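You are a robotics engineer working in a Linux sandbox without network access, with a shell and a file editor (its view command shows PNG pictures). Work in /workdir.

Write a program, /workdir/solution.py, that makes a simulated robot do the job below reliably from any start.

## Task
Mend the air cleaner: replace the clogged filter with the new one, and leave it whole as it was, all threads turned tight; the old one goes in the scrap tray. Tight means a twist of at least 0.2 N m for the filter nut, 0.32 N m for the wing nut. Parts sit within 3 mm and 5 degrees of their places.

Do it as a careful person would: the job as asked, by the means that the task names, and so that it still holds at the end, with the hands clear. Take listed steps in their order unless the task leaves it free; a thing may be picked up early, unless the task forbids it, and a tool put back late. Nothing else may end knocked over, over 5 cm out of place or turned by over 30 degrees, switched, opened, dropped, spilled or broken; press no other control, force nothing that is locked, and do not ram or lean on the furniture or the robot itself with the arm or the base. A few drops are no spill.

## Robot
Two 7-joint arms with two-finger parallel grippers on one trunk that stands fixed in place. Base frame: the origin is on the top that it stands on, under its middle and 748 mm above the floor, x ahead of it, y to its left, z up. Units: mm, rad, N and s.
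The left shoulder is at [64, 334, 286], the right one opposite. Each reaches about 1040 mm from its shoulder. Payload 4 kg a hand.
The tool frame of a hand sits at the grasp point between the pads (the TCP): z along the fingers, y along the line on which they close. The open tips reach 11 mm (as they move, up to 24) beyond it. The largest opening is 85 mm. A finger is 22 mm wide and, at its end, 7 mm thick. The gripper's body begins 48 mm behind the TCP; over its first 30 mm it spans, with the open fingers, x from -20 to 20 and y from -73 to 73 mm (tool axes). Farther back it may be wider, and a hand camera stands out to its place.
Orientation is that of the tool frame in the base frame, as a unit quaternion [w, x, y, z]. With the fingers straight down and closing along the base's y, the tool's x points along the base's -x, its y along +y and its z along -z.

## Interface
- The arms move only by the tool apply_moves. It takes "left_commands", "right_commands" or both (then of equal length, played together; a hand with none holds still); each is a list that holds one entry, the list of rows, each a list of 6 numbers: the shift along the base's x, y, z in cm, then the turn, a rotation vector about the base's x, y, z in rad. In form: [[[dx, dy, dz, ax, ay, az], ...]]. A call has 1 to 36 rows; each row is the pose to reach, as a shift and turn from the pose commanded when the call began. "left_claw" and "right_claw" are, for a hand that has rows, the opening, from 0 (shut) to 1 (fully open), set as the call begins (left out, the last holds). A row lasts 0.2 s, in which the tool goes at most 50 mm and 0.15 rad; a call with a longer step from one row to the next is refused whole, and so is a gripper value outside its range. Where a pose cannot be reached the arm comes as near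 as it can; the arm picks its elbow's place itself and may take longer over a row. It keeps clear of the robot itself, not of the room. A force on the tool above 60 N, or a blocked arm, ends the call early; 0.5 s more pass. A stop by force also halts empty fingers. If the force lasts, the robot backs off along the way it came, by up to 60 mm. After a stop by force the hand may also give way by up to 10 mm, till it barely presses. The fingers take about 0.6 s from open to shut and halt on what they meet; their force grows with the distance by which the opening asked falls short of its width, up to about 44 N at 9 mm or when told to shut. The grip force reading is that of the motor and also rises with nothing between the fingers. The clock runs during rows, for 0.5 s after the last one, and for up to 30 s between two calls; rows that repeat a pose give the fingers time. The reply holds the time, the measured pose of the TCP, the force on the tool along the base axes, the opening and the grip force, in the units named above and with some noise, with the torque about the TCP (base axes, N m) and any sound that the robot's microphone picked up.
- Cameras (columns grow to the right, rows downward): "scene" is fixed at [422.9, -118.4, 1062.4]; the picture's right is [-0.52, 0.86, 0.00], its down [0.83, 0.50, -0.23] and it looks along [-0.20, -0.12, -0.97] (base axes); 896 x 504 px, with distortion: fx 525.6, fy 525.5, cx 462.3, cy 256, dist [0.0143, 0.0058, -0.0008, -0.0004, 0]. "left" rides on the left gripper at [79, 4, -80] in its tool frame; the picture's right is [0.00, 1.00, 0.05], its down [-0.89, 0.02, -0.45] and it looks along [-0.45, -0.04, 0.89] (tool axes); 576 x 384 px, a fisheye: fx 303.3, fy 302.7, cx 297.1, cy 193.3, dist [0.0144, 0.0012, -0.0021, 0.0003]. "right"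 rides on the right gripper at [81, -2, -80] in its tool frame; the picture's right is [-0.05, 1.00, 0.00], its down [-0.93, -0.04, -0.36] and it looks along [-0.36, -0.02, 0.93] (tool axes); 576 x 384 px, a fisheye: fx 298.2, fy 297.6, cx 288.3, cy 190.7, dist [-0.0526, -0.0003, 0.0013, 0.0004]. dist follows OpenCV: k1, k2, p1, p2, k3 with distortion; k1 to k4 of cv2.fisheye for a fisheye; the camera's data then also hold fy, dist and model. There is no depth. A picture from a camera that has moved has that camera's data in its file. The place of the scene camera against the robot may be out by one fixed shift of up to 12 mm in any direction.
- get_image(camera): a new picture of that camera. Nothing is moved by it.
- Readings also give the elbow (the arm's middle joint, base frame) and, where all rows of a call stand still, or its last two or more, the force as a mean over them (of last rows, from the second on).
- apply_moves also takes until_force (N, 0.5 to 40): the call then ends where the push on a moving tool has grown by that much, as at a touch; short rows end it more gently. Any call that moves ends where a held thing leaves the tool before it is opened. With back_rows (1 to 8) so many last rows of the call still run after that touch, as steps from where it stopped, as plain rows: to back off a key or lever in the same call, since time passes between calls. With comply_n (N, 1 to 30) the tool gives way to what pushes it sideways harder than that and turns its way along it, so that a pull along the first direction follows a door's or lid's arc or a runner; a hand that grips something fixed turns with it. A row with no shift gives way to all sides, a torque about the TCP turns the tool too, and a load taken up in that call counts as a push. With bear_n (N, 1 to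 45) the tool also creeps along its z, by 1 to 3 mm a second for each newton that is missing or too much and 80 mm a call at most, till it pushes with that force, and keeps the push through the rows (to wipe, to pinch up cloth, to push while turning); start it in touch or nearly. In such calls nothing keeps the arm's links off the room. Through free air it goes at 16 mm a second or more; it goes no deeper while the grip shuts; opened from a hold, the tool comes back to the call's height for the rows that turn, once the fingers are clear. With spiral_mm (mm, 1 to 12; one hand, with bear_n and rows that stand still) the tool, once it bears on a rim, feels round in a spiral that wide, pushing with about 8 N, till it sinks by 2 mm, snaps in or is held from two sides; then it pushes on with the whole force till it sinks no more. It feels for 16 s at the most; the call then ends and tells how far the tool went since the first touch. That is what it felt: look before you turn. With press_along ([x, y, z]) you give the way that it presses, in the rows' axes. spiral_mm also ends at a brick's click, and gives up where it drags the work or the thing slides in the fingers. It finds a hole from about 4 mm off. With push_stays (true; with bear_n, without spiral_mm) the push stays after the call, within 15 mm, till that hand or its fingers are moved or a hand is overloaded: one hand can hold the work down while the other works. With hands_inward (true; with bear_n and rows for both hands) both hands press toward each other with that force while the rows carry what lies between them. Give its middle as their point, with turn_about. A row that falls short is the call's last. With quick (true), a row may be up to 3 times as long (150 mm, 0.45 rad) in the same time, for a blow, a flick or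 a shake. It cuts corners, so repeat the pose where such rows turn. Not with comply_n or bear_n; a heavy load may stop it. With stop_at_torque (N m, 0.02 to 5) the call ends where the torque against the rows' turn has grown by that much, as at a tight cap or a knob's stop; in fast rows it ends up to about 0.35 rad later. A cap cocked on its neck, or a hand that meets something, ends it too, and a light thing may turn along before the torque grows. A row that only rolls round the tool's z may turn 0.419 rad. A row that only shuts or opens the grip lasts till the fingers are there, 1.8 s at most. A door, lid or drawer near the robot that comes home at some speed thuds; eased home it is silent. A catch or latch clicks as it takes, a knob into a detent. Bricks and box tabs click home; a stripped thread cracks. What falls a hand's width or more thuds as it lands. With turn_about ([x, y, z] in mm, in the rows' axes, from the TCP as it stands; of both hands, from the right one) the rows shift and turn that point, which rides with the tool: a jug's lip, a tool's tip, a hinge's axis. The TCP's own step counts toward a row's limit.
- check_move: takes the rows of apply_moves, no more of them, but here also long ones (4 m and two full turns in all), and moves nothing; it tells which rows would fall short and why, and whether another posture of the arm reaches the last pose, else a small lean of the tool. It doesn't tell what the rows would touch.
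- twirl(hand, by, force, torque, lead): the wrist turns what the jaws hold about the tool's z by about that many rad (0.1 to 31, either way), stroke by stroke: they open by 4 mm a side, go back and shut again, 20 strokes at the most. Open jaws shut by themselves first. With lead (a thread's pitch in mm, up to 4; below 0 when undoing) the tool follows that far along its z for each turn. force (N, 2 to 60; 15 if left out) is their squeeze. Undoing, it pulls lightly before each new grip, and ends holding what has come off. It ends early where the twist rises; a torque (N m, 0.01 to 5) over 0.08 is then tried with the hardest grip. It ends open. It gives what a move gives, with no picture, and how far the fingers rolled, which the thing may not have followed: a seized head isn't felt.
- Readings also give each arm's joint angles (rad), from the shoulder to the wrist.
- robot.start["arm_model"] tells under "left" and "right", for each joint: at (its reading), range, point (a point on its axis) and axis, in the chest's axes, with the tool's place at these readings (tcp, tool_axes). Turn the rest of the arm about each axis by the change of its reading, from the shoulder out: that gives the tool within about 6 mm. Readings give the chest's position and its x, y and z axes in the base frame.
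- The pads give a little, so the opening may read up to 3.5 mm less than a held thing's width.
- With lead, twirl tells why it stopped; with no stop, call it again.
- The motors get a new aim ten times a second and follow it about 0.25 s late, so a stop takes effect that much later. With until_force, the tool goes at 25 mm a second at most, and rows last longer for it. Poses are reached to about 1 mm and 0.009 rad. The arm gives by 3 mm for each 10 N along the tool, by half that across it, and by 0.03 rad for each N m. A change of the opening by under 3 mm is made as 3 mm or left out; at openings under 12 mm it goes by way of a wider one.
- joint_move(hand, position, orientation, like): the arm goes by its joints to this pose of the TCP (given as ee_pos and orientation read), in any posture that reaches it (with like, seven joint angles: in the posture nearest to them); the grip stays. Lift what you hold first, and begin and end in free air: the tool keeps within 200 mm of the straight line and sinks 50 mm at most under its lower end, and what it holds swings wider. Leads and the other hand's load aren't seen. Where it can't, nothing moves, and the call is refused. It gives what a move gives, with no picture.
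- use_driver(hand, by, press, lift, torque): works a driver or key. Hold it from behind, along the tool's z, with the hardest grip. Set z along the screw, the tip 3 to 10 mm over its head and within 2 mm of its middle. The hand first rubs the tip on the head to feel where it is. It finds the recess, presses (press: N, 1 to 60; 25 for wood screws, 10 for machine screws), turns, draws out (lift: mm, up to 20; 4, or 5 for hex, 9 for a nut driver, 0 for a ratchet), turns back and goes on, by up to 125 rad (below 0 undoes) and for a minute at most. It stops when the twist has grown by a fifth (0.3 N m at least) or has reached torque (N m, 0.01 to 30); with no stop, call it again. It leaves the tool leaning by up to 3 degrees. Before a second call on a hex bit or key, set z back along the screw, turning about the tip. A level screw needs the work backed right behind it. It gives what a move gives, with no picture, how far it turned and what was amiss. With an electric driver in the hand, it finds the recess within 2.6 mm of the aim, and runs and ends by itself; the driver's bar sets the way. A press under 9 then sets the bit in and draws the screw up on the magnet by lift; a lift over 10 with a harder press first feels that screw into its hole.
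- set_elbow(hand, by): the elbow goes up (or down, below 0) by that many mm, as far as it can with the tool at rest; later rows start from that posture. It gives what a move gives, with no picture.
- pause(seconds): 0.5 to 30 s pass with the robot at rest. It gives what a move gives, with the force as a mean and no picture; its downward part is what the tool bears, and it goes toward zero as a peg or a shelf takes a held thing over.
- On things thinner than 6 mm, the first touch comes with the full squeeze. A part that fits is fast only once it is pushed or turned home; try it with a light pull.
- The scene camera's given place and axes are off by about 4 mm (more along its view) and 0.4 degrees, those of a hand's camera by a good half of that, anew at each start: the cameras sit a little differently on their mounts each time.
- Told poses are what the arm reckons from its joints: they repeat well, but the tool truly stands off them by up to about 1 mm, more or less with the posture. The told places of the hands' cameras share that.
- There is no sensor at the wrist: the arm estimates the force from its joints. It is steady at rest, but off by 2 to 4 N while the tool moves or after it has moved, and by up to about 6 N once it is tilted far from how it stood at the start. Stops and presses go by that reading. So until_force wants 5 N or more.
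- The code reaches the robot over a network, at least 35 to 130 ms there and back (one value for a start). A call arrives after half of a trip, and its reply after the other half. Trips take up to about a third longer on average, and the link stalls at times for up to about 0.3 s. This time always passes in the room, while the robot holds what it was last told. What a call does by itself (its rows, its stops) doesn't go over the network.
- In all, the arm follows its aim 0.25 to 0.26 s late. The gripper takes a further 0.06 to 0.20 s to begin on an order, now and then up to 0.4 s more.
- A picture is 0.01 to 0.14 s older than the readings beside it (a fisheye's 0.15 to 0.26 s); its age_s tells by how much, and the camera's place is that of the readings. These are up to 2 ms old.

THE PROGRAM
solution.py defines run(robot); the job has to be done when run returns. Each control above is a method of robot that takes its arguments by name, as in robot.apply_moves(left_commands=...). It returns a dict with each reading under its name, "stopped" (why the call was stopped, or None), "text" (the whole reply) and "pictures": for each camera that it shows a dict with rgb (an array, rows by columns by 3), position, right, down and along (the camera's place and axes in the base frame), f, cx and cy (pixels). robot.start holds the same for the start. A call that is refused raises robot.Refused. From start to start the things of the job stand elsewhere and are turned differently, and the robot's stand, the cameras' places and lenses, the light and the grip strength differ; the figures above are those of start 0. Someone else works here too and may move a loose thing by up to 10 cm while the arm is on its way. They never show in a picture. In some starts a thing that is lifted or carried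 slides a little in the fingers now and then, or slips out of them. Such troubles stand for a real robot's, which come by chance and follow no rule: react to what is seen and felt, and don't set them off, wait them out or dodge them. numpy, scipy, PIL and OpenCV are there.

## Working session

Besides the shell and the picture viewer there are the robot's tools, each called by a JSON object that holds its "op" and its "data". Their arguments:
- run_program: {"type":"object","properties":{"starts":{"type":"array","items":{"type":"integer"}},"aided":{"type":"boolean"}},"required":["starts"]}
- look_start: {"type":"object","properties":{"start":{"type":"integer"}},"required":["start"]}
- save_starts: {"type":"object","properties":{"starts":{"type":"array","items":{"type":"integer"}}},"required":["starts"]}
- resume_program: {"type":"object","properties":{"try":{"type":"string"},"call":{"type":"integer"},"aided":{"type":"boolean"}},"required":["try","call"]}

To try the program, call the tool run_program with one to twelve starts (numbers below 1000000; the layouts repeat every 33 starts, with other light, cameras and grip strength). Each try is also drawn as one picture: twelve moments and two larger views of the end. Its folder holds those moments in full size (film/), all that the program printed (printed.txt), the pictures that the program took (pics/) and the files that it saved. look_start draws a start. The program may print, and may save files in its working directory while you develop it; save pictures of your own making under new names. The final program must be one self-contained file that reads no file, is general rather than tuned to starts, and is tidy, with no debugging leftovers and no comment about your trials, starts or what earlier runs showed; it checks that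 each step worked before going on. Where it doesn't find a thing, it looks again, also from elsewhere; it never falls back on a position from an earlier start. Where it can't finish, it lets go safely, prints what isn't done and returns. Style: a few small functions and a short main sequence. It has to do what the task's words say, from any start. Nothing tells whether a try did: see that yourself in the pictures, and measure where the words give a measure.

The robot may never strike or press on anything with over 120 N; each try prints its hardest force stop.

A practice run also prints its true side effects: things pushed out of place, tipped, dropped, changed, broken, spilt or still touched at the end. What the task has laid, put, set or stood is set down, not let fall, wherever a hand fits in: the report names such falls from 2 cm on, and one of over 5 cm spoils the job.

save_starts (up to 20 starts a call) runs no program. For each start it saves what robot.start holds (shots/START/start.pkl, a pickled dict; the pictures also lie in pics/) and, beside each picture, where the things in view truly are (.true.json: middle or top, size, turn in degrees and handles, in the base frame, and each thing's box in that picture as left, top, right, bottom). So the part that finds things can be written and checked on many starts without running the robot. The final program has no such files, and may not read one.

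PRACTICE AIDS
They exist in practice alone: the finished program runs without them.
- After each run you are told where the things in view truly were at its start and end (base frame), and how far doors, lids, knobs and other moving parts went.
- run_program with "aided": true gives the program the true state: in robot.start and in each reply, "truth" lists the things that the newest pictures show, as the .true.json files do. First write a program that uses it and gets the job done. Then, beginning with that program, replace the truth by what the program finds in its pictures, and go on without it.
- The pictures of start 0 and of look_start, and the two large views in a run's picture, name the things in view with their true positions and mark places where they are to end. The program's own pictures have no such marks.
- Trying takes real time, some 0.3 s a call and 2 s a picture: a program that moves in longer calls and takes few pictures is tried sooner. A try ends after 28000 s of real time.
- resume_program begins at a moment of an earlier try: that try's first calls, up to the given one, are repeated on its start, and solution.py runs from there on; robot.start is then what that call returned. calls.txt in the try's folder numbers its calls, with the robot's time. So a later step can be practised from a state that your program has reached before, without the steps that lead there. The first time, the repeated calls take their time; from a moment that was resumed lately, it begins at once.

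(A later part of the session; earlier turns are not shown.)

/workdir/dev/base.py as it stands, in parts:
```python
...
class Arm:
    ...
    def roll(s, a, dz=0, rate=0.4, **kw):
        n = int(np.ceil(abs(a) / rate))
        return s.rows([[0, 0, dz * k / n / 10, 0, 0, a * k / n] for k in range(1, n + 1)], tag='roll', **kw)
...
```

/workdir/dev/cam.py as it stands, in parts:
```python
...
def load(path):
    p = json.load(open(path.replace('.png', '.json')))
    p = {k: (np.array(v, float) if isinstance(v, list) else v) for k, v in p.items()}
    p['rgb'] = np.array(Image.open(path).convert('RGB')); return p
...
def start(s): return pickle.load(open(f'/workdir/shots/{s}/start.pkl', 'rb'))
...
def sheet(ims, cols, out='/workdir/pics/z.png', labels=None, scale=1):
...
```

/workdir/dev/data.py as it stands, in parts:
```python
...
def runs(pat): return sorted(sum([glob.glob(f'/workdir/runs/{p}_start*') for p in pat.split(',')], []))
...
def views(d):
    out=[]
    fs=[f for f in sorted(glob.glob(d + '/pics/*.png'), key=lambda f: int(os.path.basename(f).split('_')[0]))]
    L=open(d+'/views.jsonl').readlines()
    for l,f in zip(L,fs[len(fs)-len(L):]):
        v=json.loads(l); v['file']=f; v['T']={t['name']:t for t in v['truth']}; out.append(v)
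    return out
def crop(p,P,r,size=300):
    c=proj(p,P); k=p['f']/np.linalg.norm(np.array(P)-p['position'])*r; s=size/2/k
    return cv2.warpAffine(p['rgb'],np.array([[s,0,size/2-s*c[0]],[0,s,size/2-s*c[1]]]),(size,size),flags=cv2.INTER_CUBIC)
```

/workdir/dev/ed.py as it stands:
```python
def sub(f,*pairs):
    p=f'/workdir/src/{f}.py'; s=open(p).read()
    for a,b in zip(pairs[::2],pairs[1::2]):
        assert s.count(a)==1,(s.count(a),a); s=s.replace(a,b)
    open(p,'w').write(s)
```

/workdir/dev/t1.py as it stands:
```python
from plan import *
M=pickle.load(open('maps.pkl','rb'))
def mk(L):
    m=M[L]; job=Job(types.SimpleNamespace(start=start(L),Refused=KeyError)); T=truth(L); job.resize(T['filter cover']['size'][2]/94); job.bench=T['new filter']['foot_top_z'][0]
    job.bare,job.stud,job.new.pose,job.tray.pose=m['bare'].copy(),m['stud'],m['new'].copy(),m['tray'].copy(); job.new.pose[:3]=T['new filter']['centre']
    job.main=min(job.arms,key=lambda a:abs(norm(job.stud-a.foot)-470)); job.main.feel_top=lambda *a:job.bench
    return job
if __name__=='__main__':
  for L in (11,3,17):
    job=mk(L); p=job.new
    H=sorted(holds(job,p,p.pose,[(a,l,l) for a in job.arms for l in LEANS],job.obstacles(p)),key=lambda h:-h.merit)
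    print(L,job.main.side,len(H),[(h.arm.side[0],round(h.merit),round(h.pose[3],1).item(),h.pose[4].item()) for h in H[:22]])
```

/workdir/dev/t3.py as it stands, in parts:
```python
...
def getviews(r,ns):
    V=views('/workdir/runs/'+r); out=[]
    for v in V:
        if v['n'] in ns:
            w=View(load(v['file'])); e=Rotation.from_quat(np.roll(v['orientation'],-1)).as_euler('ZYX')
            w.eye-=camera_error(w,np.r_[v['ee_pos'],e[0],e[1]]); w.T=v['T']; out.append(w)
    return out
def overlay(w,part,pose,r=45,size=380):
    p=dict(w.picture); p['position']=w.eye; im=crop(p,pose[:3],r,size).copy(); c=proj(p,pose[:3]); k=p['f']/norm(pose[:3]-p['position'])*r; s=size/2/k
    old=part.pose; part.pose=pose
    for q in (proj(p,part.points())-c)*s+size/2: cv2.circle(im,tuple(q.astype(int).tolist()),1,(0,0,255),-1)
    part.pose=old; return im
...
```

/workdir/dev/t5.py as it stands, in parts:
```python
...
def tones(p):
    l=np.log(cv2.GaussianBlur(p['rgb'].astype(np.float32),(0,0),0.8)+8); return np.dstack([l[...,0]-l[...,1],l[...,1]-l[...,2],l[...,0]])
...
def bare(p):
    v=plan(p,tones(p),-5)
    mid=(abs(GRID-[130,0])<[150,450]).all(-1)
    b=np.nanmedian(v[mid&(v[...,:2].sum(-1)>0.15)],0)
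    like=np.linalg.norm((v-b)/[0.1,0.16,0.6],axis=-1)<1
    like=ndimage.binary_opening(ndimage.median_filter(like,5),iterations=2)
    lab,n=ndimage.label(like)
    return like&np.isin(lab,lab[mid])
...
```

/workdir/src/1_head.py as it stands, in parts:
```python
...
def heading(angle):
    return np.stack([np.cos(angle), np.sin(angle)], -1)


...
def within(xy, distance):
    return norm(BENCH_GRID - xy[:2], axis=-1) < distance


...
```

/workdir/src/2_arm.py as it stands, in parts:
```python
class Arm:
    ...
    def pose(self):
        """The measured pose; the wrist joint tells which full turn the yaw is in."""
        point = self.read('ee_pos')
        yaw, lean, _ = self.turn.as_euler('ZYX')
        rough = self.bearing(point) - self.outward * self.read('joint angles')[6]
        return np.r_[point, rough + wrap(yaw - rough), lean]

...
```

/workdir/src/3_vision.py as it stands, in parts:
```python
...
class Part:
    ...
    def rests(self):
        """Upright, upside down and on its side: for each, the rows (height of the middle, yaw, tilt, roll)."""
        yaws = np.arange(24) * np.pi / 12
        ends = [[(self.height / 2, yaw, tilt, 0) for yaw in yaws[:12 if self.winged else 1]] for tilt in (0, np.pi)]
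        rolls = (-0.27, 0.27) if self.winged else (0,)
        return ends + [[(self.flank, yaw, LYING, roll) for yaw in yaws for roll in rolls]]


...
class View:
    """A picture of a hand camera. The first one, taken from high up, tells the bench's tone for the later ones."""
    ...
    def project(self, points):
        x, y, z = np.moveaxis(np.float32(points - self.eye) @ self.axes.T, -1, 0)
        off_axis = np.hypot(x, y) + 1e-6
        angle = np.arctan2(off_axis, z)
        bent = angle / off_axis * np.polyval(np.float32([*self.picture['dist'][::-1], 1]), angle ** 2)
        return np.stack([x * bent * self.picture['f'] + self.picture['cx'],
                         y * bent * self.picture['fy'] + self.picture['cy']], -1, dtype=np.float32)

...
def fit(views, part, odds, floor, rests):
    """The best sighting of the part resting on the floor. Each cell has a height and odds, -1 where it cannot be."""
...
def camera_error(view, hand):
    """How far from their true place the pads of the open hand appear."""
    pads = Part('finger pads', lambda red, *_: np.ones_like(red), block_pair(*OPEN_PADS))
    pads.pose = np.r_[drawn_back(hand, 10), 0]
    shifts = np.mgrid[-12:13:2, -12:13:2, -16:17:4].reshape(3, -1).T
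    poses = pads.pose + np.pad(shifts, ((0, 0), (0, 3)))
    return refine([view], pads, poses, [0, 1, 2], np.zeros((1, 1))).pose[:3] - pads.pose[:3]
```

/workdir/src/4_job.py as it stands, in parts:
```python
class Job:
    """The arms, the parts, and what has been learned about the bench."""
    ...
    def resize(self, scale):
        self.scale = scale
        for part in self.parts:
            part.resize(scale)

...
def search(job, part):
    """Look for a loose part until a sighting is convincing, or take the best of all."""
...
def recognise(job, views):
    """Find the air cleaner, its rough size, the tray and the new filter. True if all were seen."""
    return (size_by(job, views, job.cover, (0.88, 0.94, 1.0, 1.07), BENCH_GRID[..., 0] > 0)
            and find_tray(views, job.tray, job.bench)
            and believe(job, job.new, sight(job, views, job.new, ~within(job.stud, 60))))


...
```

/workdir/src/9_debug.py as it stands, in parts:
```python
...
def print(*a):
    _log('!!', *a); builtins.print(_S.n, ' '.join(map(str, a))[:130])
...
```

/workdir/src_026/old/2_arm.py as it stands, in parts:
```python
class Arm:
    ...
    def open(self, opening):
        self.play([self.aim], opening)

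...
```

```bash
cd /workdir; ls dev runs | head -120; cat dev/t17.py; sed -n 1,80p dev/t3.py
```

```text
dev:
L.sh
audit.py
base.py
build.py
cam.py
cases.pkl
data.py
ed.py
ev.py
ev2.py
exp_tight.txt
exp_topple.txt
last.py
lint.py
maps.pkl
mk.py
mkset.py
motion1.py
plan.py
plan2.py
res.pkl
t1.py
t10.py
t11.py
t12.py
t13.py
t14.py
t15.py
t16.py
t17.py
t18.py
t19.py
t2.py
t20.py
t3.py
t4.py
t5.py
t6.py
t7.py
t8.py
t9.py
vt.py

runs:
002_start1
004_start15
005_start15
006_start15
007_start15
008_start15
009_start15
010_start15
011_start33
011_start38
011_start44
011_start49
011_start55
011_start60
012_start66
012_start67
012_start68
012_start69
012_start70
012_start71
012_start75
012_start78
012_start82
012_start84
012_start89
012_start93
013_start106
013_start112
013_start116
013_start120
013_start129
013_start130
014_start120
015_start129
016_start106
017_start106
018_start106
018_start112
018_start116
018_start120
018_start129
018_start130
019_start106
020_start106
021_start106
022_start106
023_start120
024_start132
024_start135
024_start141
024_start143
024_start144
024_start145
024_start148
024_start149
024_start150
024_start153
024_start154
024_start162
025_start143
026_start165
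026_start168
026_start170
026_start173
026_start176
026_start182
026_start186
026_start187
026_start188
026_start191
026_start192
026_start195
027_start162
028_start162
029_start170
from t3 import *
from multiprocessing import Pool
def one(d):
    L=[l for l in open(d+'/log.txt') if l.startswith('==')][-1]; job=mk(30); job.resize(float(re.search(r'scale=(\S+)',L)[1])); job.bench=float(re.search(r'bench=(\S+)',L)[1]); fl=np.full(job.bare.shape,job.bench); out=[]; cnt={}
    for v in views(d):
        p={q.name:q for q in job.parts}.get(v['part'])
        if not p or 'closely' not in v['where'] or p.name not in v['T'] or p is job.old: continue
        t=v['T'][p.name]; cnt[p]=cnt.get(p,0)+1
        if t['tilt']==90 or norm(np.array(t['centre'][:2])-v['ee_pos'][:2])>50 or (cnt[p]>3 and not t['tilt']): continue
        W=getviews(d.split('/')[-1],(v['n'],)); p.pose[:3]=t['centre']; s=[fit(W,p,within(np.array(t['centre']),15)-1.,fl,[r]).merit for r in p.rests()[:2]]
        out.append((p.name,t['tilt'],round(s[0]-s[1],2),round(v['ee_pos'][2]),d[-12:],v['n']))
    return out
with Pool(4) as P: R=sum(P.map(one,runs('018,024,026,027')),[])
for n in {r[:2] for r in R}:
    X=sorted([r[2:] for r in R if r[:2]==n]); print(n,len(X),np.percentile([x[0] for x in X],[0,5,25,50,100]),[(float(x[0]),)+x[1:] for x in X[:4]])
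from t1 import *
def getviews(r,ns):
    V=views('/workdir/runs/'+r); out=[]
    for v in V:
        if v['n'] in ns:
            w=View(load(v['file'])); e=Rotation.from_quat(np.roll(v['orientation'],-1)).as_euler('ZYX')
            w.eye-=camera_error(w,np.r_[v['ee_pos'],e[0],e[1]]); w.T=v['T']; out.append(w)
    return out
def overlay(w,part,pose,r=45,size=380):
    p=dict(w.picture); p['position']=w.eye; im=crop(p,pose[:3],r,size).copy(); c=proj(p,pose[:3]); k=p['f']/norm(pose[:3]-p['position'])*r; s=size/2/k
    old=part.pose; part.pose=pose
    for q in (proj(p,part.points())-c)*s+size/2: cv2.circle(im,tuple(q.astype(int).tolist()),1,(0,0,255),-1)
    part.pose=old; return im
if __name__=='__main__':
    job=mk(30); job.resize(.979); job.bench=-8.5; W=getviews('024_start162',(184,188)); t=W[0].T['filter nut']; print(t)
    p=job.nut; fl=np.full(job.bare.shape,job.bench); ims=[]
    for rest in p.rests():
        s,po=fit(W,p,within(np.array(t['centre']),20),fl,[rest]); print(s,po); ims+=[overlay(w,p,po) for w in W]
    ims+=[crop(w.picture,t['centre'],45,380) for w in W]+[cv2.resize(w.coloured(p)*255,(380,253)) for w in W]
    W=getviews('024_start149',(176,180)); ims+=[cv2.resize(w.coloured(p)*255,(380,253)) for w in W]; print(W[0].T['filter nut'])
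    sheet(ims,4)
```

```bash
cd /workdir; cat src/9_debug.py; cat dev/build.py; cat dev/audit.py; grep -n "FIT\|!!" runs/031_start243/log.txt | sed -n 1,80p
```

```text
import sys, json, time, traceback, builtins, pickle
_run = run
def _f(v, n=1): return ' '.join(f'{x:.{n}f}' for x in np.ravel(v))
def _log(*a): builtins.print(*a, file=open('log.txt', 'a'))
def print(*a):
    _log('!!', *a); builtins.print(_S.n, ' '.join(map(str, a))[:130])
class _Spy:
    def __init__(s, robot):
        s.robot, s.start, s.Refused, s.n, s.last, s.T = robot, robot.start, robot.Refused, 0, robot.start, {}
    def where(s):
        names = [f.name for f in traceback.extract_stack()[:-2]]
        names = [n for n in names[len(names) - names[::-1].index('run'):] if n not in ('play', 'attempt', '<lambda>', '<listcomp>', '<genexpr>', 'line', 'to_height', 'go', 'fetch')]
        return '/'.join(names[-3:])
    def apply_moves(s, **kw):
        r = s.last = s.robot.apply_moves(**kw); s.n += 1
        h = 'left' if 'left_commands' in kw else 'right'; g = lambda k: r[f'{h}_{k}']
        e = Rotation.from_quat(np.roll(g('orientation'), -1)).as_euler('ZYX')
        extra = [l for l in r['text'].split('\n') if not l.startswith(('left_', 'right_', 'chest', 'clock')) and 'joints allow' not in l and 'stops so far' not in l]
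        extra = [re.sub(r'stopped in row.*force on the tool changed.*', 'TOUCH', re.sub(r'stopped in row.*torque grew.*', 'TORQUE', l)) for l in extra]
        _log(f"{s.n} {r['clock']:.0f} {h[0]} {s.where()} p={_f(g('ee_pos'))} y={e[0]:.2f}" + (f" l={e[1]:.2f}" if abs(e[1]) > .02 else '') + f" F={_f(g('contact_force'), 0)} Tz={g('ft_torque')[2]:.2f} w={g('grip_width')}" + (f" q={_f(g('joint angles'))}" if s.where().endswith('travel') or extra[:1] not in ([], ['TOUCH'], ['TORQUE']) else ''), *extra)
        return r
    def check_move(s, **kw):
        r = s.robot.check_move(**kw); s.n += 1
        if 'every row' not in r['text']: _log(s.n, 'check', s.where(), re.sub(r'(, \d+)+', '..', r['text'])[:150])
        return r
    def get_image(s, camera):
        r = s.robot.get_image(camera=camera); s.n += 1
        T = r.get('truth', []); s.T.update({t['name']: t for t in T})
        part = None; f = sys._getframe()
        while f and part is None: part = f.f_locals.get('part'); f = f.f_back
        name = getattr(part, 'name', None)
        json.dump(dict(n=s.n, cam=camera, where=s.where(), part=name, truth=T, **{k: s.last.get(f'{camera}_{k}') for k in ('ee_pos', 'orientation', 'grip_width')}), o := open('views.jsonl', 'a'), default=lambda a: np.array(a).tolist()); o.write('\n'); o.close()
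        return r
    def __getattr__(s, k):
        def call(**kw):
            r = getattr(s.robot, k)(**kw); s.n += 1; _log(s.n, k, kw, r.get('clock'), r.get(f"{kw.get('hand')}_joint angles"), r.get(f"{kw.get('hand')}_ee_pos"), r.get('stopped')); return r
        return call
_fit, _attempt = fit, attempt
def fit(views, part, *a):
    t0 = time.process_time(); r = me, sc, po = _fit(views, part, *a); t = _S.T.get(part.name)
    _log(_S.n, f'FIT {part.name} x{len(views)} {sc:.2f}/{me:.2f} at {_f(po[:3], 0)} yaw={np.degrees(po[3]):.0f} tilt={np.degrees(po[4]):.0f} {time.process_time() - t0:.0f}s', f"| err={_f(po[:3] - t['centre'])} yaw={t['yaw']} tilt={t['tilt']}" if t else '')
    return r
def attempt(job, step, *parts):
    state = dict(job={k: getattr(job, k) for k in ('bench', 'scale', 'stud', 'stroke', 'relay')}, bare=np.packbits(job.bare), main=job.main and job.arms.index(job.main), tones=[a.bench_tone for a in job.arms], arms=[(np.median(a.camera_errors, 0) if a.camera_errors else None, a.parked) for a in job.arms], parts=[(p.pose, p.on_stud, p.lost) for p in job.parts + [job.tray]])
    pickle.dump(state, open(f'state_{_S.n}.pkl', 'wb'))
    _log('==', _S.n, step.__name__, *[p.name for p in parts], f'bench={job.bench:.1f} scale={job.scale:.3f} stud={_f(job.stud)}', _f(job.stroke or 0, 2))
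    return _attempt(job, step, *parts)
def _restore(robot, blob):
    import zlib, base64
    state = pickle.loads(zlib.decompress(base64.b64decode(blob))); job = Job(robot); job.__dict__.update(state['job']); job.resize(job.scale)
    job.bare = np.unpackbits(state['bare'])[:job.bare.size].reshape(job.bare.shape) > 0; job.main = job.arms[state['main']]
    x = BENCH_GRID[..., 0]; job.beyond = x - np.maximum.accumulate(np.where(job.bare | (x < job.stud[0] + 90), x, x.min()))
    for a, a.bench_tone in zip(job.arms, state.get('tones', [])): pass
    for a, (e, a.parked) in zip(job.arms, state['arms']): a.camera_errors = [e] * 3
    for p, (p.pose, p.on_stud, p.lost) in zip(job.parts + [job.tray], state['parts']): pass
    return job
def run(robot):
    global _S
    _S = _Spy(robot)
    try: _run(_S); builtins.print('END cpu', round(time.process_time()))
    except Exception as e:
        _log(traceback.format_exc()); builtins.print('FAIL', repr(e)[:200])
import sys,zlib,base64
mode=sys.argv[1]
fs=['1_head','2_arm','3_vision','4_job']+(['9_debug'] if mode!='final' else [])
s='\n\n\n'.join(open(f'/workdir/src/{f}.py').read().strip('\n') for f in fs)+'\n'
if mode=='exp':  # build.py exp STATE.pkl < body
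    blob=base64.b64encode(zlib.compress(open(sys.argv[2],'rb').read())).decode()
    s+=f'def _run(robot):\n    job = _restore(robot, "{blob}")\n'+''.join('    '+l for l in sys.stdin)
open('/workdir/solution.py','w').write(s); compile(s,'s','exec'); print(len(s.split('\n')),'lines')
from data import *
import sys
for d in runs(sys.argv[1]):
    V=views(d); first={}; last={}
    for v in V:
        for n,t in v['T'].items(): first.setdefault(n,t); last[n]=t
    moved={n:(np.array(last[n]['centre'])-first[n]['centre']).tolist() for n in first if 'centre' in first[n] and 'filter' not in n and 'nut' not in n and np.abs(np.array(last[n]['centre'])-first[n]['centre']).max()>1.5}
    L=open(d+'/log.txt').read().split('\n'); seqs=[]; cur=[]
    for l in L:
        if re.search(r'/screw_down p=',l): cur.append(float(re.search(r'Tz=(\S+)',l)[1]))
        elif 'screw_down/regrasp/grasp' in l: cur.append('|')
        elif 'put_on/release' in l and cur: seqs.append(' '.join(map(str,cur[-7:]))); cur=[]
    F=max(np.linalg.norm(list(map(float,m.split()))) for m in re.findall(r'F=(\S+ \S+ \S+)','\n'.join(L)))
    print(d[-8:],moved,f'F{F:.0f}',' ## '.join(seqs))
12:20 FIT filter cover x4 0.52/0.83 at 177 -137 84 yaw=0 tilt=0 0s | err=2.3 -0.2 4.6 yaw=95.0 tilt=0
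13:20 FIT filter cover x4 0.56/0.89 at 178 -137 89 yaw=0 tilt=0 0s | err=3.2 0.2 10.3 yaw=95.0 tilt=0
14:20 FIT filter cover x4 0.40/0.80 at 180 -134 95 yaw=0 tilt=0 0s | err=5.0 3.4 16.0 yaw=95.0 tilt=0
15:20 FIT filter cover x4 0.26/0.65 at 181 -137 102 yaw=0 tilt=0 0s | err=6.2 0.2 22.7 yaw=95.0 tilt=0
16:20 FIT new filter x4 0.81/1.29 at 273 -293 28 yaw=0 tilt=0 7s | err=2.2 3.3 9.2 yaw=-105.0 tilt=0
32:41 FIT wing nut x2 0.18/0.32 at 182 -136 121 yaw=167 tilt=0 0s | err=7.2 1.0 -14.2 yaw=76.0 tilt=0
33:41 FIT wing nut x2 0.22/0.33 at 180 -137 124 yaw=182 tilt=0 0s | err=5.3 -0.2 -11.1 yaw=76.0 tilt=0
34:41 FIT wing nut x2 0.25/0.35 at 178 -138 127 yaw=165 tilt=0 0s | err=3.4 -0.6 -8.1 yaw=76.0 tilt=0
35:41 FIT wing nut x2 0.36/0.40 at 172 -139 130 yaw=-14 tilt=0 0s | err=-3.2 -1.8 -5.0 yaw=76.0 tilt=0
36:41 FIT wing nut x2 0.36/0.38 at 175 -138 133 yaw=164 tilt=0 0s | err=-0.2 -1.4 -2.0 yaw=76.0 tilt=0
37:41 FIT wing nut x2 0.42/0.43 at 175 -139 136 yaw=165 tilt=0 0s | err=-0.4 -1.7 1.0 yaw=76.0 tilt=0
38:41 FIT wing nut x2 0.22/0.28 at 172 -138 139 yaw=164 tilt=0 0s | err=-2.8 -1.4 4.1 yaw=76.0 tilt=0
39:41 FIT wing nut x2 0.17/0.20 at 171 -139 142 yaw=164 tilt=0 0s | err=-3.6 -1.8 7.1 yaw=76.0 tilt=0
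40:41 FIT wing nut x2 0.18/0.21 at 170 -139 145 yaw=104 tilt=0 0s | err=-5.2 -2.4 10.2 yaw=76.0 tilt=0
41:41 FIT wing nut x2 0.15/0.18 at 168 -140 148 yaw=164 tilt=0 0s | err=-7.4 -2.6 13.2 yaw=76.0 tilt=0
42:41 FIT wing nut x2 0.10/0.16 at 166 -140 151 yaw=104 tilt=0 0s | err=-8.7 -3.2 16.2 yaw=76.0 tilt=0
43:41 FIT wing nut x2 0.08/0.08 at 188 -135 154 yaw=145 tilt=0 0s | err=12.6 2.2 19.3 yaw=76.0 tilt=0
44:41 FIT wing nut x2 0.07/0.08 at 174 -140 157 yaw=144 tilt=0 0s | err=-1.2 -2.6 22.3 yaw=76.0 tilt=0
45:41 FIT wing nut x2 0.07/0.09 at 163 -144 160 yaw=148 tilt=0 0s | err=-12.0 -6.6 25.4 yaw=76.0 tilt=0
46:41 FIT wing nut x2 0.07/0.07 at 182 -142 163 yaw=140 tilt=0 0s | err=7.4 -5.2 28.4 yaw=76.0 tilt=0
47:41 FIT wing nut x1 0.44/0.44 at 174 -138 136 yaw=166 tilt=0 0s | err=-0.8 -1.2 1.0 yaw=76.0 tilt=0
48:41 FIT wing nut x1 0.44/0.52 at 175 -139 136 yaw=166 tilt=0 0s | err=0.2 -1.8 1.0 yaw=76.0 tilt=0
53:45 FIT wing nut x1 0.51/0.51 at 176 -138 133 yaw=165 tilt=0 0s | err=0.7 -0.8 -2.1 yaw=76.0 tilt=0
54:45 FIT wing nut x1 0.53/0.63 at 173 -139 133 yaw=164 tilt=0 0s | err=-1.8 -1.8 -2.1 yaw=76.0 tilt=0
62:56 FIT wing nut x1 0.47/0.48 at 174 -139 133 yaw=166 tilt=0 0s | err=-1.4 -1.6 -2.1 yaw=76.0 tilt=0
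108:103 FIT wing nut x1 0.50/0.65 at 314 -178 -0 yaw=44 tilt=0 1s | err=0.0 -0.4 -0.5 yaw=135.0 tilt=0
122:118 FIT filter cover x1 0.61/0.90 at 322 104 29 yaw=185 tilt=90 1s | err=7.4 0.0 -6.4 yaw=53.0 tilt=0
181:181 FIT filter nut x1 0.80/1.31 at 194 -254 -2 yaw=0 tilt=0 0s | err=-0.2 0.2 -0.4 yaw=-169.0 tilt=0
203:210 FIT clogged filter x1 0.76/0.76 at 300 -60 18 yaw=0 tilt=0 0s | err=1.0 -0.5 -0.7 yaw=37.0 tilt=0
209:218 FIT clogged filter x1 0.80/0.80 at 299 -60 18 yaw=0 tilt=0 0s | err=0.0 -0.1 -0.7 yaw=37.0 tilt=0
219:229 FIT clogged filter x1 0.87/1.22 at 158 86 22 yaw=0 tilt=0 1s | err=0.0 -1.2 -0.7 yaw=64.0 tilt=0
230:245 FIT new filter x1 0.82/1.28 at 271 -297 18 yaw=0 tilt=0 0s | err=0.5 -0.8 -0.7 yaw=-105.0 tilt=0
251:267 FIT filter nut x1 0.80/1.36 at 194 -253 -2 yaw=0 tilt=0 0s | err=-0.4 0.6 -0.4 yaw=-169.0 tilt=0
327:347 FIT filter cover x1 0.45/0.78 at 317 103 34 yaw=0 tilt=0 1s | err=1.8 -0.8 -0.7 yaw=53.0 tilt=0
331:352 FIT filter cover x1 0.59/0.87 at 324 102 29 yaw=185 tilt=90 1s | err=8.6 -2.4 -6.4 yaw=53.0 tilt=0
335:357 FIT filter cover x1 0.47/0.81 at 316 104 34 yaw=0 tilt=0 0s | err=1.0 -0.4 -0.7 yaw=53.0 tilt=0
339:362 FIT filter cover x1 0.60/0.89 at 323 102 29 yaw=184 tilt=90 1s | err=8.1 -1.8 -6.4 yaw=53.0 tilt=0
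343:367 FIT filter cover x1 0.44/0.77 at 316 103 34 yaw=0 tilt=0 1s | err=1.0 -1.0 -0.7 yaw=53.0 tilt=0
347:372 FIT filter cover x1 0.61/0.90 at 323 102 29 yaw=185 tilt=90 1s | err=7.9 -1.6 -6.4 yaw=53.0 tilt=0
351:377 FIT filter cover x1 0.46/0.81 at 316 103 34 yaw=0 tilt=0 0s | err=1.4 -1.0 -0.7 yaw=53.0 tilt=0
355:382 FIT filter cover x1 0.59/0.86 at 323 104 29 yaw=184 tilt=90 1s | err=8.0 0.2 -6.4 yaw=53.0 tilt=0
359:387 FIT filter cover x1 0.45/0.79 at 317 103 34 yaw=0 tilt=0 1s | err=1.5 -0.8 -0.7 yaw=53.0 tilt=0
363:392 FIT filter cover x1 0.57/0.84 at 323 104 29 yaw=184 tilt=90 0s | err=8.0 -0.4 -6.4 yaw=53.0 tilt=0
367:397 FIT filter cover x1 0.45/0.79 at 316 103 34 yaw=0 tilt=0 1s | err=0.9 -0.6 -0.7 yaw=53.0 tilt=0
371:402 FIT filter cover x1 0.61/0.90 at 323 104 29 yaw=184 tilt=90 1s | err=7.6 0.2 -6.4 yaw=53.0 tilt=0
372:!! put_on: the filter cover could not be picked up
380:412 FIT filter cover x1 0.46/0.92 at 316 103 34 yaw=0 tilt=0 1s | err=0.7 -0.6 -0.7 yaw=53.0 tilt=0
388:422 FIT filter cover x1 0.58/0.88 at 322 102 29 yaw=184 tilt=90 1s | err=7.1 -1.6 -6.4 yaw=53.0 tilt=0
394:430 FIT filter cover x1 0.45/0.90 at 316 103 34 yaw=0 tilt=0 1s | err=0.6 -0.6 -0.7 yaw=53.0 tilt=0
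400:438 FIT filter cover x1 0.54/0.83 at 315 104 34 yaw=0 tilt=0 1s | err=0.0 -0.2 -0.7 yaw=53.0 tilt=0
420:459 FIT wing nut x1 0.53/0.68 at 314 -178 -0 yaw=45 tilt=0 1s | err=0.0 -0.2 -0.5 yaw=135.0 tilt=0
```

```bash
cd /workdir/dev; cat t1.py | head -40; cat data.py; grep '^==' ../runs/031_start243/log.txt | tail -2
cat > t21.py <<'E'
from t3 import *
d='031_start243'
L=[l for l in open('/workdir/runs/'+d+'/log.txt') if l.startswith('==')][-1]; job=mk(30); job.resize(float(re.search(r'scale=(\S+)',L)[1])); job.bench=float(re.search(r'bench=(\S+)',L)[1]); fl=np.full(job.bare.shape,job.bench)
ims=[]; p=job.cover
for n in (118,347,352,438):
    W=getviews(d,(n,)); t=W[0].T[p.name]; p.pose[:3]=t['centre']
    ims.append(crop(W[0].picture,t['centre'],70,380))
    for r in (p.rests()[0],p.rests()[2]):
        s=fit(W,p,within(np.array(t['centre']),25)-1.,fl,[r]); print(n,s); ims.append(overlay(W[0],p,s.pose,70))
sheet(ims,3)
E
python t21.py
```

```text
from plan import *
M=pickle.load(open('maps.pkl','rb'))
def mk(L):
    m=M[L]; job=Job(types.SimpleNamespace(start=start(L),Refused=KeyError)); T=truth(L); job.resize(T['filter cover']['size'][2]/94); job.bench=T['new filter']['foot_top_z'][0]
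    job.bare,job.stud,job.new.pose,job.tray.pose=m['bare'].copy(),m['stud'],m['new'].copy(),m['tray'].copy(); job.new.pose[:3]=T['new filter']['centre']
    job.main=min(job.arms,key=lambda a:abs(norm(job.stud-a.foot)-470)); job.main.feel_top=lambda *a:job.bench
    return job
if __name__=='__main__':
  for L in (11,3,17):
    job=mk(L); p=job.new
    H=sorted(holds(job,p,p.pose,[(a,l,l) for a in job.arms for l in LEANS],job.obstacles(p)),key=lambda h:-h.merit)
    print(L,job.main.side,len(H),[(h.arm.side[0],round(h.merit),round(h.pose[3],1).item(),h.pose[4].item()) for h in H[:22]])
from cam import *
import glob, re, os
def runs(pat): return sorted(sum([glob.glob(f'/workdir/runs/{p}_start*') for p in pat.split(',')], []))
def num(d): return int(re.search(r'start(\d+)', d)[1])
def pics(d, skip0=True):
    out = []
    for f in sorted(glob.glob(d + '/pics/*.png'), key=lambda f: int(os.path.basename(f).split('_')[0])):
        if skip0 and '/000_' in f: continue
        p = load(f); p['file'] = f; p['cam'] = f.split('_')[-1][:-4]; out.append(p)
    return out
def views(d):
    out=[]
    fs=[f for f in sorted(glob.glob(d + '/pics/*.png'), key=lambda f: int(os.path.basename(f).split('_')[0]))]
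    L=open(d+'/views.jsonl').readlines()
    for l,f in zip(L,fs[len(fs)-len(L):]):
        v=json.loads(l); v['file']=f; v['T']={t['name']:t for t in v['truth']}; out.append(v)
    return out
def crop(p,P,r,size=300):
    c=proj(p,P); k=p['f']/np.linalg.norm(np.array(P)-p['position'])*r; s=size/2/k
    return cv2.warpAffine(p['rgb'],np.array([[s,0,size/2-s*c[0]],[0,s,size/2-s*c[1]]]),(size,size),flags=cv2.INTER_CUBIC)
== 454 put_on wing nut bench=-9.9 scale=0.940 stud=174.5 -138.3 -2.90 0.24
== 530 withdraw bench=-9.9 scale=0.940 stud=174.5 -138.3 -2.90 0.24
118 Sighting(merit=np.float64(0.833469569683075), score=np.float32(0.5285321), pose=array([315.45, 103.75,  34.28,   0.  ,   0.  ,   0.  ]))
118 Sighting(merit=np.float64(0.8898256826400757), score=np.float32(0.60912436), pose=array([322.6 , 104.  ,  28.64,   3.23,   1.57,   0.  ]))
347 Sighting(merit=np.float64(0.7884758412837982), score=np.float32(0.4602457), pose=array([316.15, 103.4 ,  34.28,   0.  ,   0.  ,   0.  ]))
347 Sighting(merit=np.float64(0.6648042607307434), score=np.float32(0.35657412), pose=array([307.85, 112.  ,  28.64,   2.29,   1.57,   0.  ]))
352 Sighting(merit=np.float64(0.8649401664733887), score=np.float32(0.5571519), pose=array([315.85, 104.15,  34.28,   0.  ,   0.  ,   0.  ]))
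352 Sighting(merit=np.float64(0.8725715684890747), score=np.float32(0.59144133), pose=array([323.45, 101.7 ,  28.64,   3.22,   1.57,   0.  ]))
438 Sighting(merit=np.float64(0.8375746011734009), score=np.float32(0.5462931), pose=array([315.2 , 103.25,  34.28,   0.  ,   0.  ,   0.  ]))
438 Sighting(merit=np.float64(0.622821341753006), score=np.float32(0.35153982), pose=array([309.35,  93.  ,  28.64,   4.28,   1.57,   0.  ]))
```

View /workdir/pics/z.png

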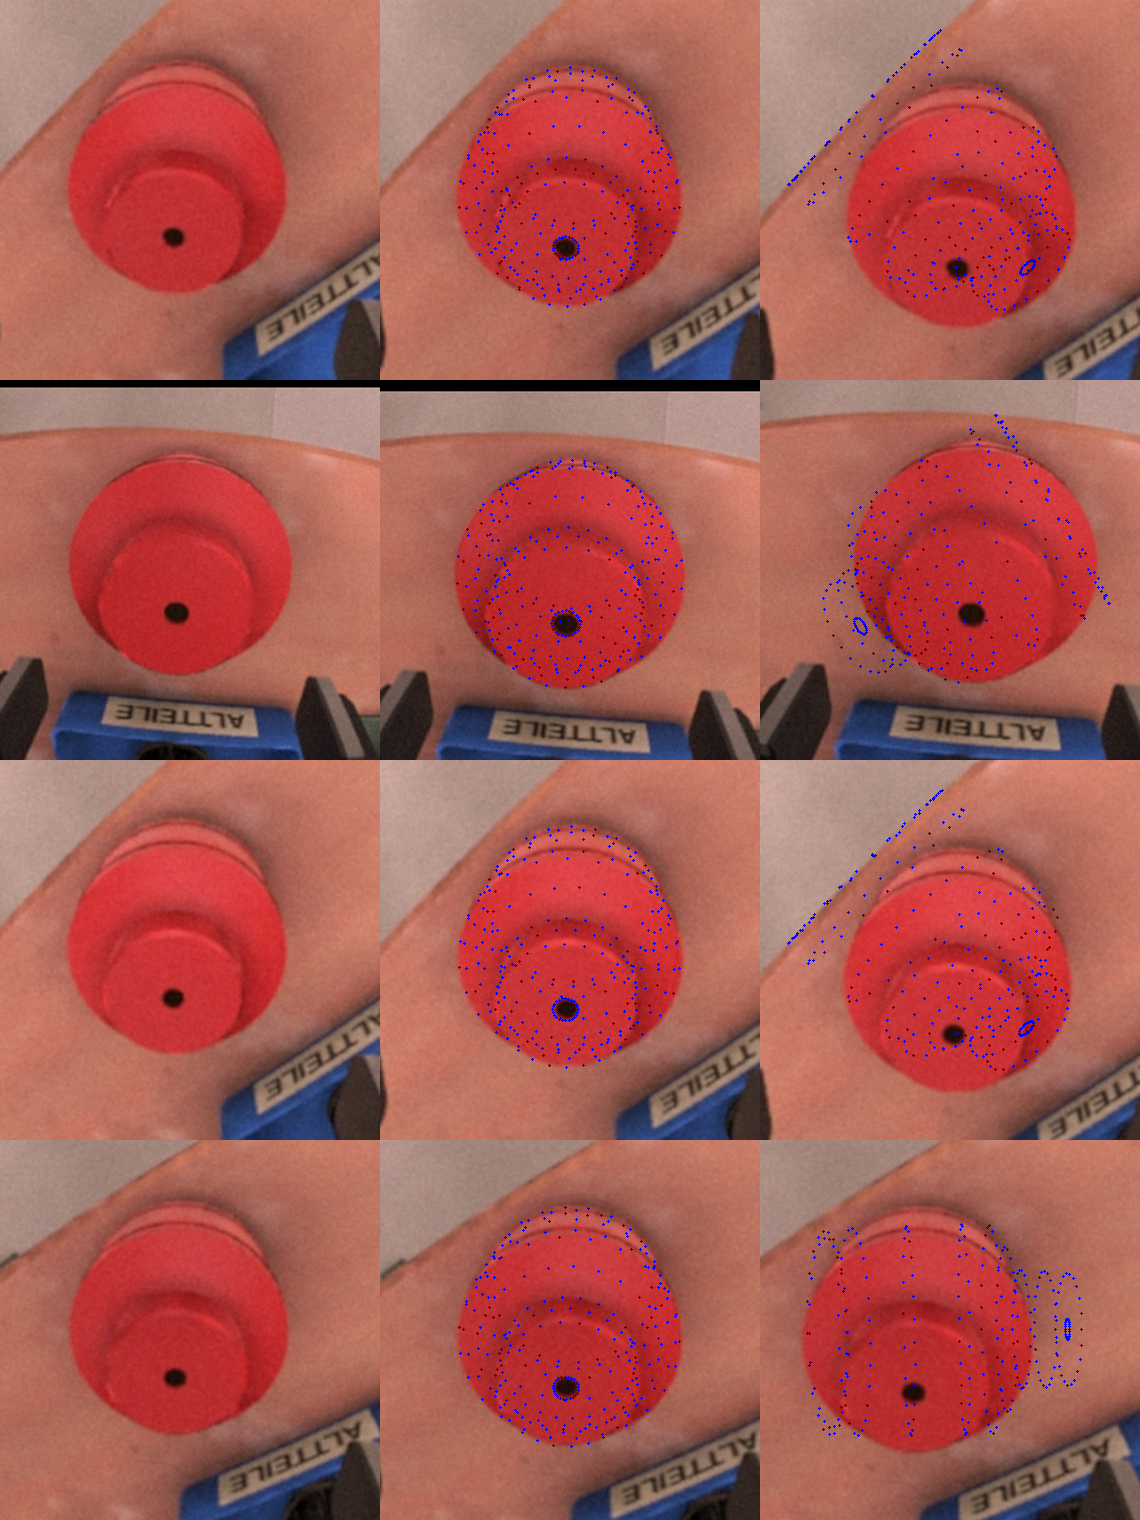

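```bash
cd /workdir/dev; cat > t22.py <<'E'
from t3 import *
from multiprocessing import Pool
def one(d):
    L=[l for l in open(d+'/log.txt') if l.startswith('==')][-1]; job=mk(30); job.resize(float(re.search(r'scale=(\S+)',L)[1])); job.bench=float(re.search(r'bench=(\S+)',L)[1]); fl=np.full(job.bare.shape,job.bench); out=[]; cnt={}
    V=views(d); tones={}
    for v in V:
        if v['cam'] not in tones: tones[v['cam']]=View(load(v['file'])).bench_tone
    for v in V:
        t=v['T'].get('filter cover')
        if not t or t['tilt'] or not ('survey' in v['where'] or (v['part']=='filter cover' and 'closely' in v['where'])): continue
        w=View(load(v['file']),tones[v['cam']])
        pts=np.array([np.r_[np.array(t['centre'][:2])+job.scale*r*heading(a),t['centre'][2]+job.scale*(z-47)] for r,z in ((33,68.5),) for a in np.arange(12)*np.pi/6])
        uv=w.project(pts).astype(int); ok=(uv[:,0]>0)&(uv[:,0]<576)&(uv[:,1]>0)&(uv[:,1]<384)
        if ok.sum()<12: continue
        T=w.tones[uv[:,1],uv[:,0]]
        out.append((d[-12:],v['n'],round(float(w.bench_tone[0]),2),round(float(np.median(T[:,0])),2)))
    return out
with Pool(4) as P: R=sum(P.map(one,runs('024,026,030,031')),[])
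R=[r for r in R if r[3]>0.3]
b=np.array([r[2] for r in R]); c=np.array([r[3] for r in R]); print(len(R))
print('bench',np.percentile(b,[0,5,25,50,75,95,100]));print('cover',np.percentile(c,[0,1,5,25,50,75,95,100]));print('diff',np.percentile(c-b,[0,1,5,25,50,75,95,100]))
print(sorted(R,key=lambda r:r[3]-r[2])[:12])
E
python t22.py
```

```text
278
bench [0.   0.06 0.13 0.19 0.27 0.46 0.46]
cover [0.35 0.59 0.69 0.85 0.95 1.08 1.23 1.31]
diff [0.09 0.39 0.5  0.67 0.77 0.85 0.98 1.11]
[('024_start154', 14, 0.26, 0.35), ('026_start165', 4, 0.14, 0.41), ('024_start132', 4, 0.35, 0.66), ('026_start168', 20, 0.23, 0.64), ('024_start149', 8, 0.35, 0.77), ('024_start135', 20, 0.05, 0.51), ('024_start149', 4, 0.35, 0.81), ('031_start240', 8, 0.37, 0.84), ('026_start173', 4, 0.14, 0.62), ('026_start176', 14, 0.17, 0.65), ('026_start173', 14, 0.14, 0.63), ('026_start173', 20, 0.16, 0.65)]
```

```bash
cd /workdir/dev; python - <<'E'
from ed import sub
sub('3_vision', "return (red > 0.5) & (yellow < red - 0.1)", "return (red > max(0.5, bench[0] + 0.25)) & (yellow < red - 0.1)")
E
cat > t23.py <<'E'
from t3 import *
from multiprocessing import Pool
def one(d):
    L=[l for l in open(d+'/log.txt') if l.startswith('==')]
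    if not L: return []
    L=L[-1]; job=mk(30); job.resize(float(re.search(r'scale=(\S+)',L)[1])); job.bench=float(re.search(r'bench=(\S+)',L)[1]); fl=np.full(job.bare.shape,job.bench); out=[]; cnt={}
    V=views(d); tones={}
    for v in V:
        if v['cam'] not in tones and 'survey' in v['where']: tones[v['cam']]=View(load(v['file'])).bench_tone
    for v in V:
        p={q.name:q for q in job.parts}.get(v['part'])
        if not p or 'closely' not in v['where'] or p.name not in v['T']: continue
        t=v['T'][p.name]; cnt[p]=cnt.get(p,0)+1
        if norm(np.array(t['centre'][:2])-v['ee_pos'][:2])>70 or (cnt[p]>2 and not t['tilt']): continue
        if p is job.old and not t['tilt']: continue
        w=View(load(v['file']),tones.get(v['cam'])); e=Rotation.from_quat(np.roll(v['orientation'],-1)).as_euler('ZYX')
        w.eye-=camera_error(w,np.r_[v['ee_pos'],e[0],e[1]])
        p.pose[:3]=t['centre']; s=[fit([w],p,within(np.array(t['centre']),20+p.radius/2)-1.,fl,[r]).merit for r in p.rests()[::2]]
        out.append((p.name,round(t['tilt']/90)*90,round(s[0]-s[1],2),d[-12:],v['n']))
    return out
with Pool(4) as P: R=sum(P.map(one,runs('019,020,021,022,024,026,027,028,029,030,031')),[])
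for n in sorted({r[:2] for r in R}):
    X=sorted([r[2:] for r in R if r[:2]==n]); print(n,len(X),np.percentile([x[0] for x in X],[0,5,25,50,100]),[(float(x[0]),)+x[1:] for x in (X[:4] if n[1]!=90 else X[-4:])])
E
time python t23.py
```

```text
('filter cover', 0) 79 [0.13 0.24 0.27 0.3  0.38] [(0.13, '031_start243', 347), (0.22, '024_start153', 127), (0.24, '031_start231', 394), (0.24, '031_start243', 118)]
('filter cover', 90) 3 [-0.53 -0.52 -0.49 -0.46 -0.43] [(-0.53, '029_start170', 447), (-0.46, '029_start170', 459), (-0.43, '029_start170', 463)]
('filter nut', 0) 81 [0.28 0.31 0.39 0.42 0.51] [(0.28, '031_start244', 292), (0.3, '030_start221', 188), (0.3, '031_start247', 199), (0.3, '031_start247', 283)]
('filter nut', 90) 8 [-0.39 -0.38 -0.34 -0.3  -0.2 ] [(-0.29, '029_start170', 337), (-0.26, '027_start162', 31), (-0.23, '027_start162', 50), (-0.2, '029_start170', 99)]
('filter nut', 180) 1 [0.31 0.31 0.31 0.31 0.31] [(0.31, '027_start162', 106)]
('new filter', 0) 64 [0.04 0.13 0.28 0.33 0.67] [(0.04, '031_start258', 248), (0.09, '026_start165', 258), (0.1, '026_start195', 395), (0.12, '031_start258', 261)]
('new filter', 90) 2 [-0.61 -0.61 -0.59 -0.58 -0.55] [(-0.61, '029_start170', 22), (-0.55, '029_start170', 17)]
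('wing nut', 0) 81 [0.15 0.2  0.23 0.27 0.35] [(0.15, '031_start231', 104), (0.19, '024_start145', 437), (0.19, '030_start220', 382), (0.2, '024_start150', 99)]
('wing nut', 90) 2 [-0.41 -0.41 -0.39 -0.38 -0.35] [(-0.41, '029_start170', 536), (-0.35, '029_start170', 531)]
real	0m56.103s
user	1m46.208s
sys	0m1.610s
```

```bash
cd /workdir/dev; python - <<'E'
from ed import sub
sub('3_vision', "LYING: -0.02, np.pi", "LYING: -0.08, np.pi")
E
cat ev2.py; cat plan2.py | head -40; cat lint.py
```

```text
from plan2 import *
cases=pickle.load(open('cases.pkl','rb'))
def prep(c):
    job=mk(c['L']); job.bench=c['m'][0]; job.resize(c['m'][1]); job.stud=np.array(c['m'][2:]); W=[]
    for f,e in c['views']: w=View(load(f)); w.eye=e; W.append(w)
    for p in job.parts+[job.tray]:
        t=c['T'].get(p.name)
        if t: p.pose=np.r_[t['centre'],np.radians(t['yaw']),LYING*(t['tilt']>45),0]; p.on_stud=norm(p.pose[:2]-job.stud)<10
    return job,W
import collections; S=collections.defaultdict(list)
for c in cases:
    if len(c['views'])<2: continue
    job,W=prep(c)
    for p in job.parts:
        if p.name not in c['now'] or (p.on_stud and not (p is job.nut and c['r'].endswith('149') and c['n']==180)) or p.pose[2]>125: continue
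        true=p.pose.copy()
        if norm(true[:2]-c['ee'][:2])>260: continue
        s=sight(job,W,p,within(np.array(c['ee']),320)); ok=norm(s.pose[:2]-true[:2])<8 and s.pose[4]==true[4]
        S[p.name].append(round(float(s.merit),2))
        if not ok: print(c['r'],c['n'],p.name,true.round(),round(s.merit,2),round(s.score,2),s.pose.round())
for k in S: print(k,sorted(S[k]))
# offline: whole job's moves on cached maps, clearance to the true leaflet
from data import *
import sys,types,time
for f in ('1_head','2_arm','3_vision','4_job'): exec(open(f'/workdir/src/{f}.py').read())
M=pickle.load(open('/workdir/dev/maps.pkl','rb'))
def mk(L):
    m=M[L]; job=Job(types.SimpleNamespace(start=start(L),Refused=KeyError)); T=truth(L); job.resize(T['filter cover']['size'][2]/94); job.bench=T['new filter']['foot_top_z'][0]
    job.bare,job.stud,job.new.pose,job.tray.pose=m['bare'].copy(),m['stud'],m['new'].copy(),m['tray'].copy(); job.new.pose[:3]=T['new filter']['centre']
    x = BENCH_GRID[..., 0]; job.beyond = x - np.maximum.accumulate(np.where(job.bare | (x < job.stud[0] + 90), x, x.min()))
    job.main=min(job.arms,key=lambda a:abs(norm(job.stud-a.foot)-470)); job.main.feel_top=lambda *a:job.bench
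    return job
px=lambda xy:((np.array(xy)[...,:2]-BENCH_GRID[0,0])/5*1.15)[...,::-1].astype(np.int32)
def play(self,poses,**k):
    P=np.array([self.aim,*poses]); self.aim=np.array(poses[-1])
    cv2.polylines(im,[px(P)],False,(255,255,0) if self.load else (60,160,255) if self.side=='left' else (0,200,120))
    if self.load: top[0]=max(top[0],P[:,2].max()-self.load.grip-job.stud_tip)
    if LP is not None:
        for p in P:
            q=p[:3]+attitude(*p[3:]).apply(HAND[:,:3]); c=(cdist(q,LP).min(1)-HAND[:,3]).min()
            if c<clear[0]: clear[:]=c,p.round(1),sys._getframe(2).f_code.co_name+'/'+sys._getframe(3).f_code.co_name
Arm.play=play; Arm.unwind=lambda s:None
Arm.count_reachable=lambda s,P:next((i for i,p in enumerate(P) if not 235<norm(drawn_back(p,TOOL_LENGTH)[:3]-[*s.foot,286])<725),len(P))
def set_down(job,arm,pose,landing):
    go(job,arm,pose); arm.play([pose,drawn_back(pose,45)]); arm.load.pose=landing; draw(arm.load,pose); arm.load=None
def grab(job,part,hold):
    a=hold.arm; a.play([hold.pose]); a.load=part; a.hold=hold; part.on_stud=False; a.cargo=attitude(*hold.pose[3:]).inv().apply(part.points()-hold.pose[:3]); a.reply=dict(a.reply); a.reply[a.side+'_grip_width']=part.width(part.pose); return a
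def take_off(job,part):
    go(job,job.main,job.at_stud(job.cruise,0))
    part.pose=np.r_[job.stud,job.bench+part.seat+part.height/2,np.pi/2,0,0]; a=grab(job,part,Hold(0,job.main,job.at_stud(job.seated(part),0),0)); a.to_height(job.stud_tip + part.grip + 12); return a
def pick(job,part,wish):
    if part.on_stud: return take_off(job,part)
    h=best_hold(job,part,part.pose,wish); draw(part,h.pose); out.append(f'{part.name[:3]}:{h.arm.side[0]}{h.pose[4]:.1f}/{h.merit:.0f}'); go(job,h.arm,h.pose,hover=45); return grab(job,part,h)
COL={'wing nut':(255,0,255),'filter cover':(255,0,0),'filter nut':(255,255,0),'clogged filter':(120,70,30),'new filter':(255,130,0),'scrap tray':(0,0,200)}
def draw(part,pose): cv2.circle(im,tuple(px(pose).tolist()),int(part.radius/5*1.15),COL[part.name],-1)
Arm.look=lambda s:None; find_tray=lambda *a:True
if __name__=='__main__':
  ims=[];lab=[]
  for L in (map(int,sys.argv[1:]) if sys.argv[1:] else sorted(M)):
    t0=time.time(); job=mk(L); m=job.main; out=[]; clear=[999]; top=[0]; l=truth(L).get('leaflet'); LP=None
    im=cv2.resize(np.dstack([job.bare*90]*3).astype(np.uint8),None,fx=1.15,fy=1.15)
import symtable, builtins, sys, re
s=open('/workdir/solution.py').read(); t=symtable.symtable(s,'s','exec')
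g={x.get_name() for x in t.get_symbols() if x.is_assigned() or x.is_imported() or x.is_namespace()}
used=set()
def walk(t):
    for x in t.get_symbols():
        if x.is_referenced() and (x.is_global() or t.get_type()=='module' or t.get_name()=='top'):
            used.add(x.get_name())
            if x.get_name() not in g and not hasattr(builtins,x.get_name()): print('undefined',x.get_name(),'in',t.get_name())
    for c in t.get_children(): walk(c)
walk(t); print('unused',g-used)
for m in set(re.findall(r'    def (\w+)',s)):
    if len(re.findall(r'\.'+m+r'\b',s))==0 and m!='__init__': print('unused method',m)
print('longest',max(map(len,s.split('\n'))))
```

```bash
cd /workdir/dev; time timeout 560 python ev2.py
```

```text
024_start149 233 filter nut [ 137. -149.   69.   -1.    0.    0.] 0.32 0.32 [ 103. -160.   10.    0.    0.    0.]
024_start149 233 clogged filter [ 138. -148.   32.   -2.    0.    0.] 0.59 0.39 [ 127. -153.   30.    5.    2.    0.]
024_start149 271 new filter [108. 474.  28.   3.   0.   0.] 0.51 0.22 [285. 643.  26.   0.   2.   0.]
024_start162 245 filter nut [ 247. -136.    5.    1.    2.    0.] 0.98 0.55 [ 248. -135.   -1.    0.    0.    0.]
filter cover [0.47, 0.82, 0.83, 1.14, 1.14, 1.14, 1.14, 1.15, 1.15, 1.17, 1.18, 1.19, 1.2, 1.2, 1.21, 1.24, 1.26]
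new filter [0.46, 0.51, 1.16, 1.16, 1.21, 1.21, 1.23, 1.24, 1.29]
clogged filter [0.59, 0.71, 0.74, 0.75, 0.77, 0.95, 1.08, 1.11, 1.11, 1.12, 1.13, 1.18, 1.19, 1.21, 1.25, 1.27, 1.28, 1.3, 1.32, 1.34, 1.34]
wing nut [0.56, 0.67, 0.71, 0.71, 0.72, 0.72, 0.75, 0.75, 0.76, 0.76, 0.78, 0.8, 0.81, 0.82, 0.85, 0.85, 0.86, 0.9]
filter nut [0.32, 0.64, 0.79, 0.83, 0.83, 0.83, 0.85, 0.86, 0.92, 0.96, 0.98, 0.99, 1.0, 1.03, 1.08, 1.08, 1.22, 1.23, 1.23, 1.24, 1.25, 1.26, 1.26, 1.27, 1.28, 1.29, 1.3, 1.31, 1.34, 1.37, 1.37]
real	7m35.925s
user	7m30.953s
sys	0m0.217s
```

```bash
cd /workdir/dev; cat > t24.py <<'E'
# survey regression on recorded runs
from t3 import *
from multiprocessing import Pool
def one(d):
    V=[v for v in views(d) if 'survey' in v['where']][:4]; tones={}; W=[]; T={}
    for v in V:
        w=View(load(v['file']),tones.get(v['cam'])); tones.setdefault(v['cam'],w.bench_tone); T.update(v['T'])
        e=Rotation.from_quat(np.roll(v['orientation'],-1)).as_euler('ZYX'); w.eye-=camera_error(w,np.r_[v['ee_pos'],e[0],e[1]]); W.append(w)
    job=Job(types.SimpleNamespace(start=start(num(d)%33),Refused=KeyError))
    ok=recognise(job,W)
    return d[-12:],bool(ok),round(norm(job.stud-T['filter cover']['centre'][:2])),round(job.scale/(T['filter cover']['size'][2]/94),2),round(norm(job.new.pose[:2]-T['new filter']['centre'][:2])),job.new.pose[4],round(norm(job.tray.pose[:2]-T['scrap tray']['centre'][:2]))
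with Pool(4) as P: R=P.map(one,runs('024,026,030,031'))
print(len(R),[r for r in R if not r[1] or r[2]>7 or abs(r[3]-1)>.07 or r[4]>8 or r[5] or r[6]>12])
E
time timeout 560 python t24.py
```

```text
multiprocessing.pool.RemoteTraceback: 
"""
Traceback (most recent call last):
  File "/workdir/dev/t24.py", line 11, in one
    return d[-12:],bool(ok),round(norm(job.stud-T['filter cover']['centre'][:2])),round(job.scale/(T['filter cover']['size'][2]/94),2),round(norm(job.new.pose[:2]-T['new filter']['centre'][:2])),job.new.pose[4],round(norm(job.tray.pose[:2]-T['scrap tray']['centre'][:2]))
                                                                                                                                                                                                                                                ~^^^^^^^^^^^^^^
KeyError: 'scrap tray'
"""

The above exception was the direct cause of the following exception:

Traceback (most recent call last):
  File "/workdir/dev/t24.py", line 12, in <module>
    with Pool(4) as P: R=P.map(one,runs('024,026,030,031'))
                         ~~~~~^^^^^^^^^^^^^^^^^^^^^^^^^^^^^
KeyError: 'scrap tray'

real	4m22.693s
user	8m29.243s
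sys	0m1.511s
```

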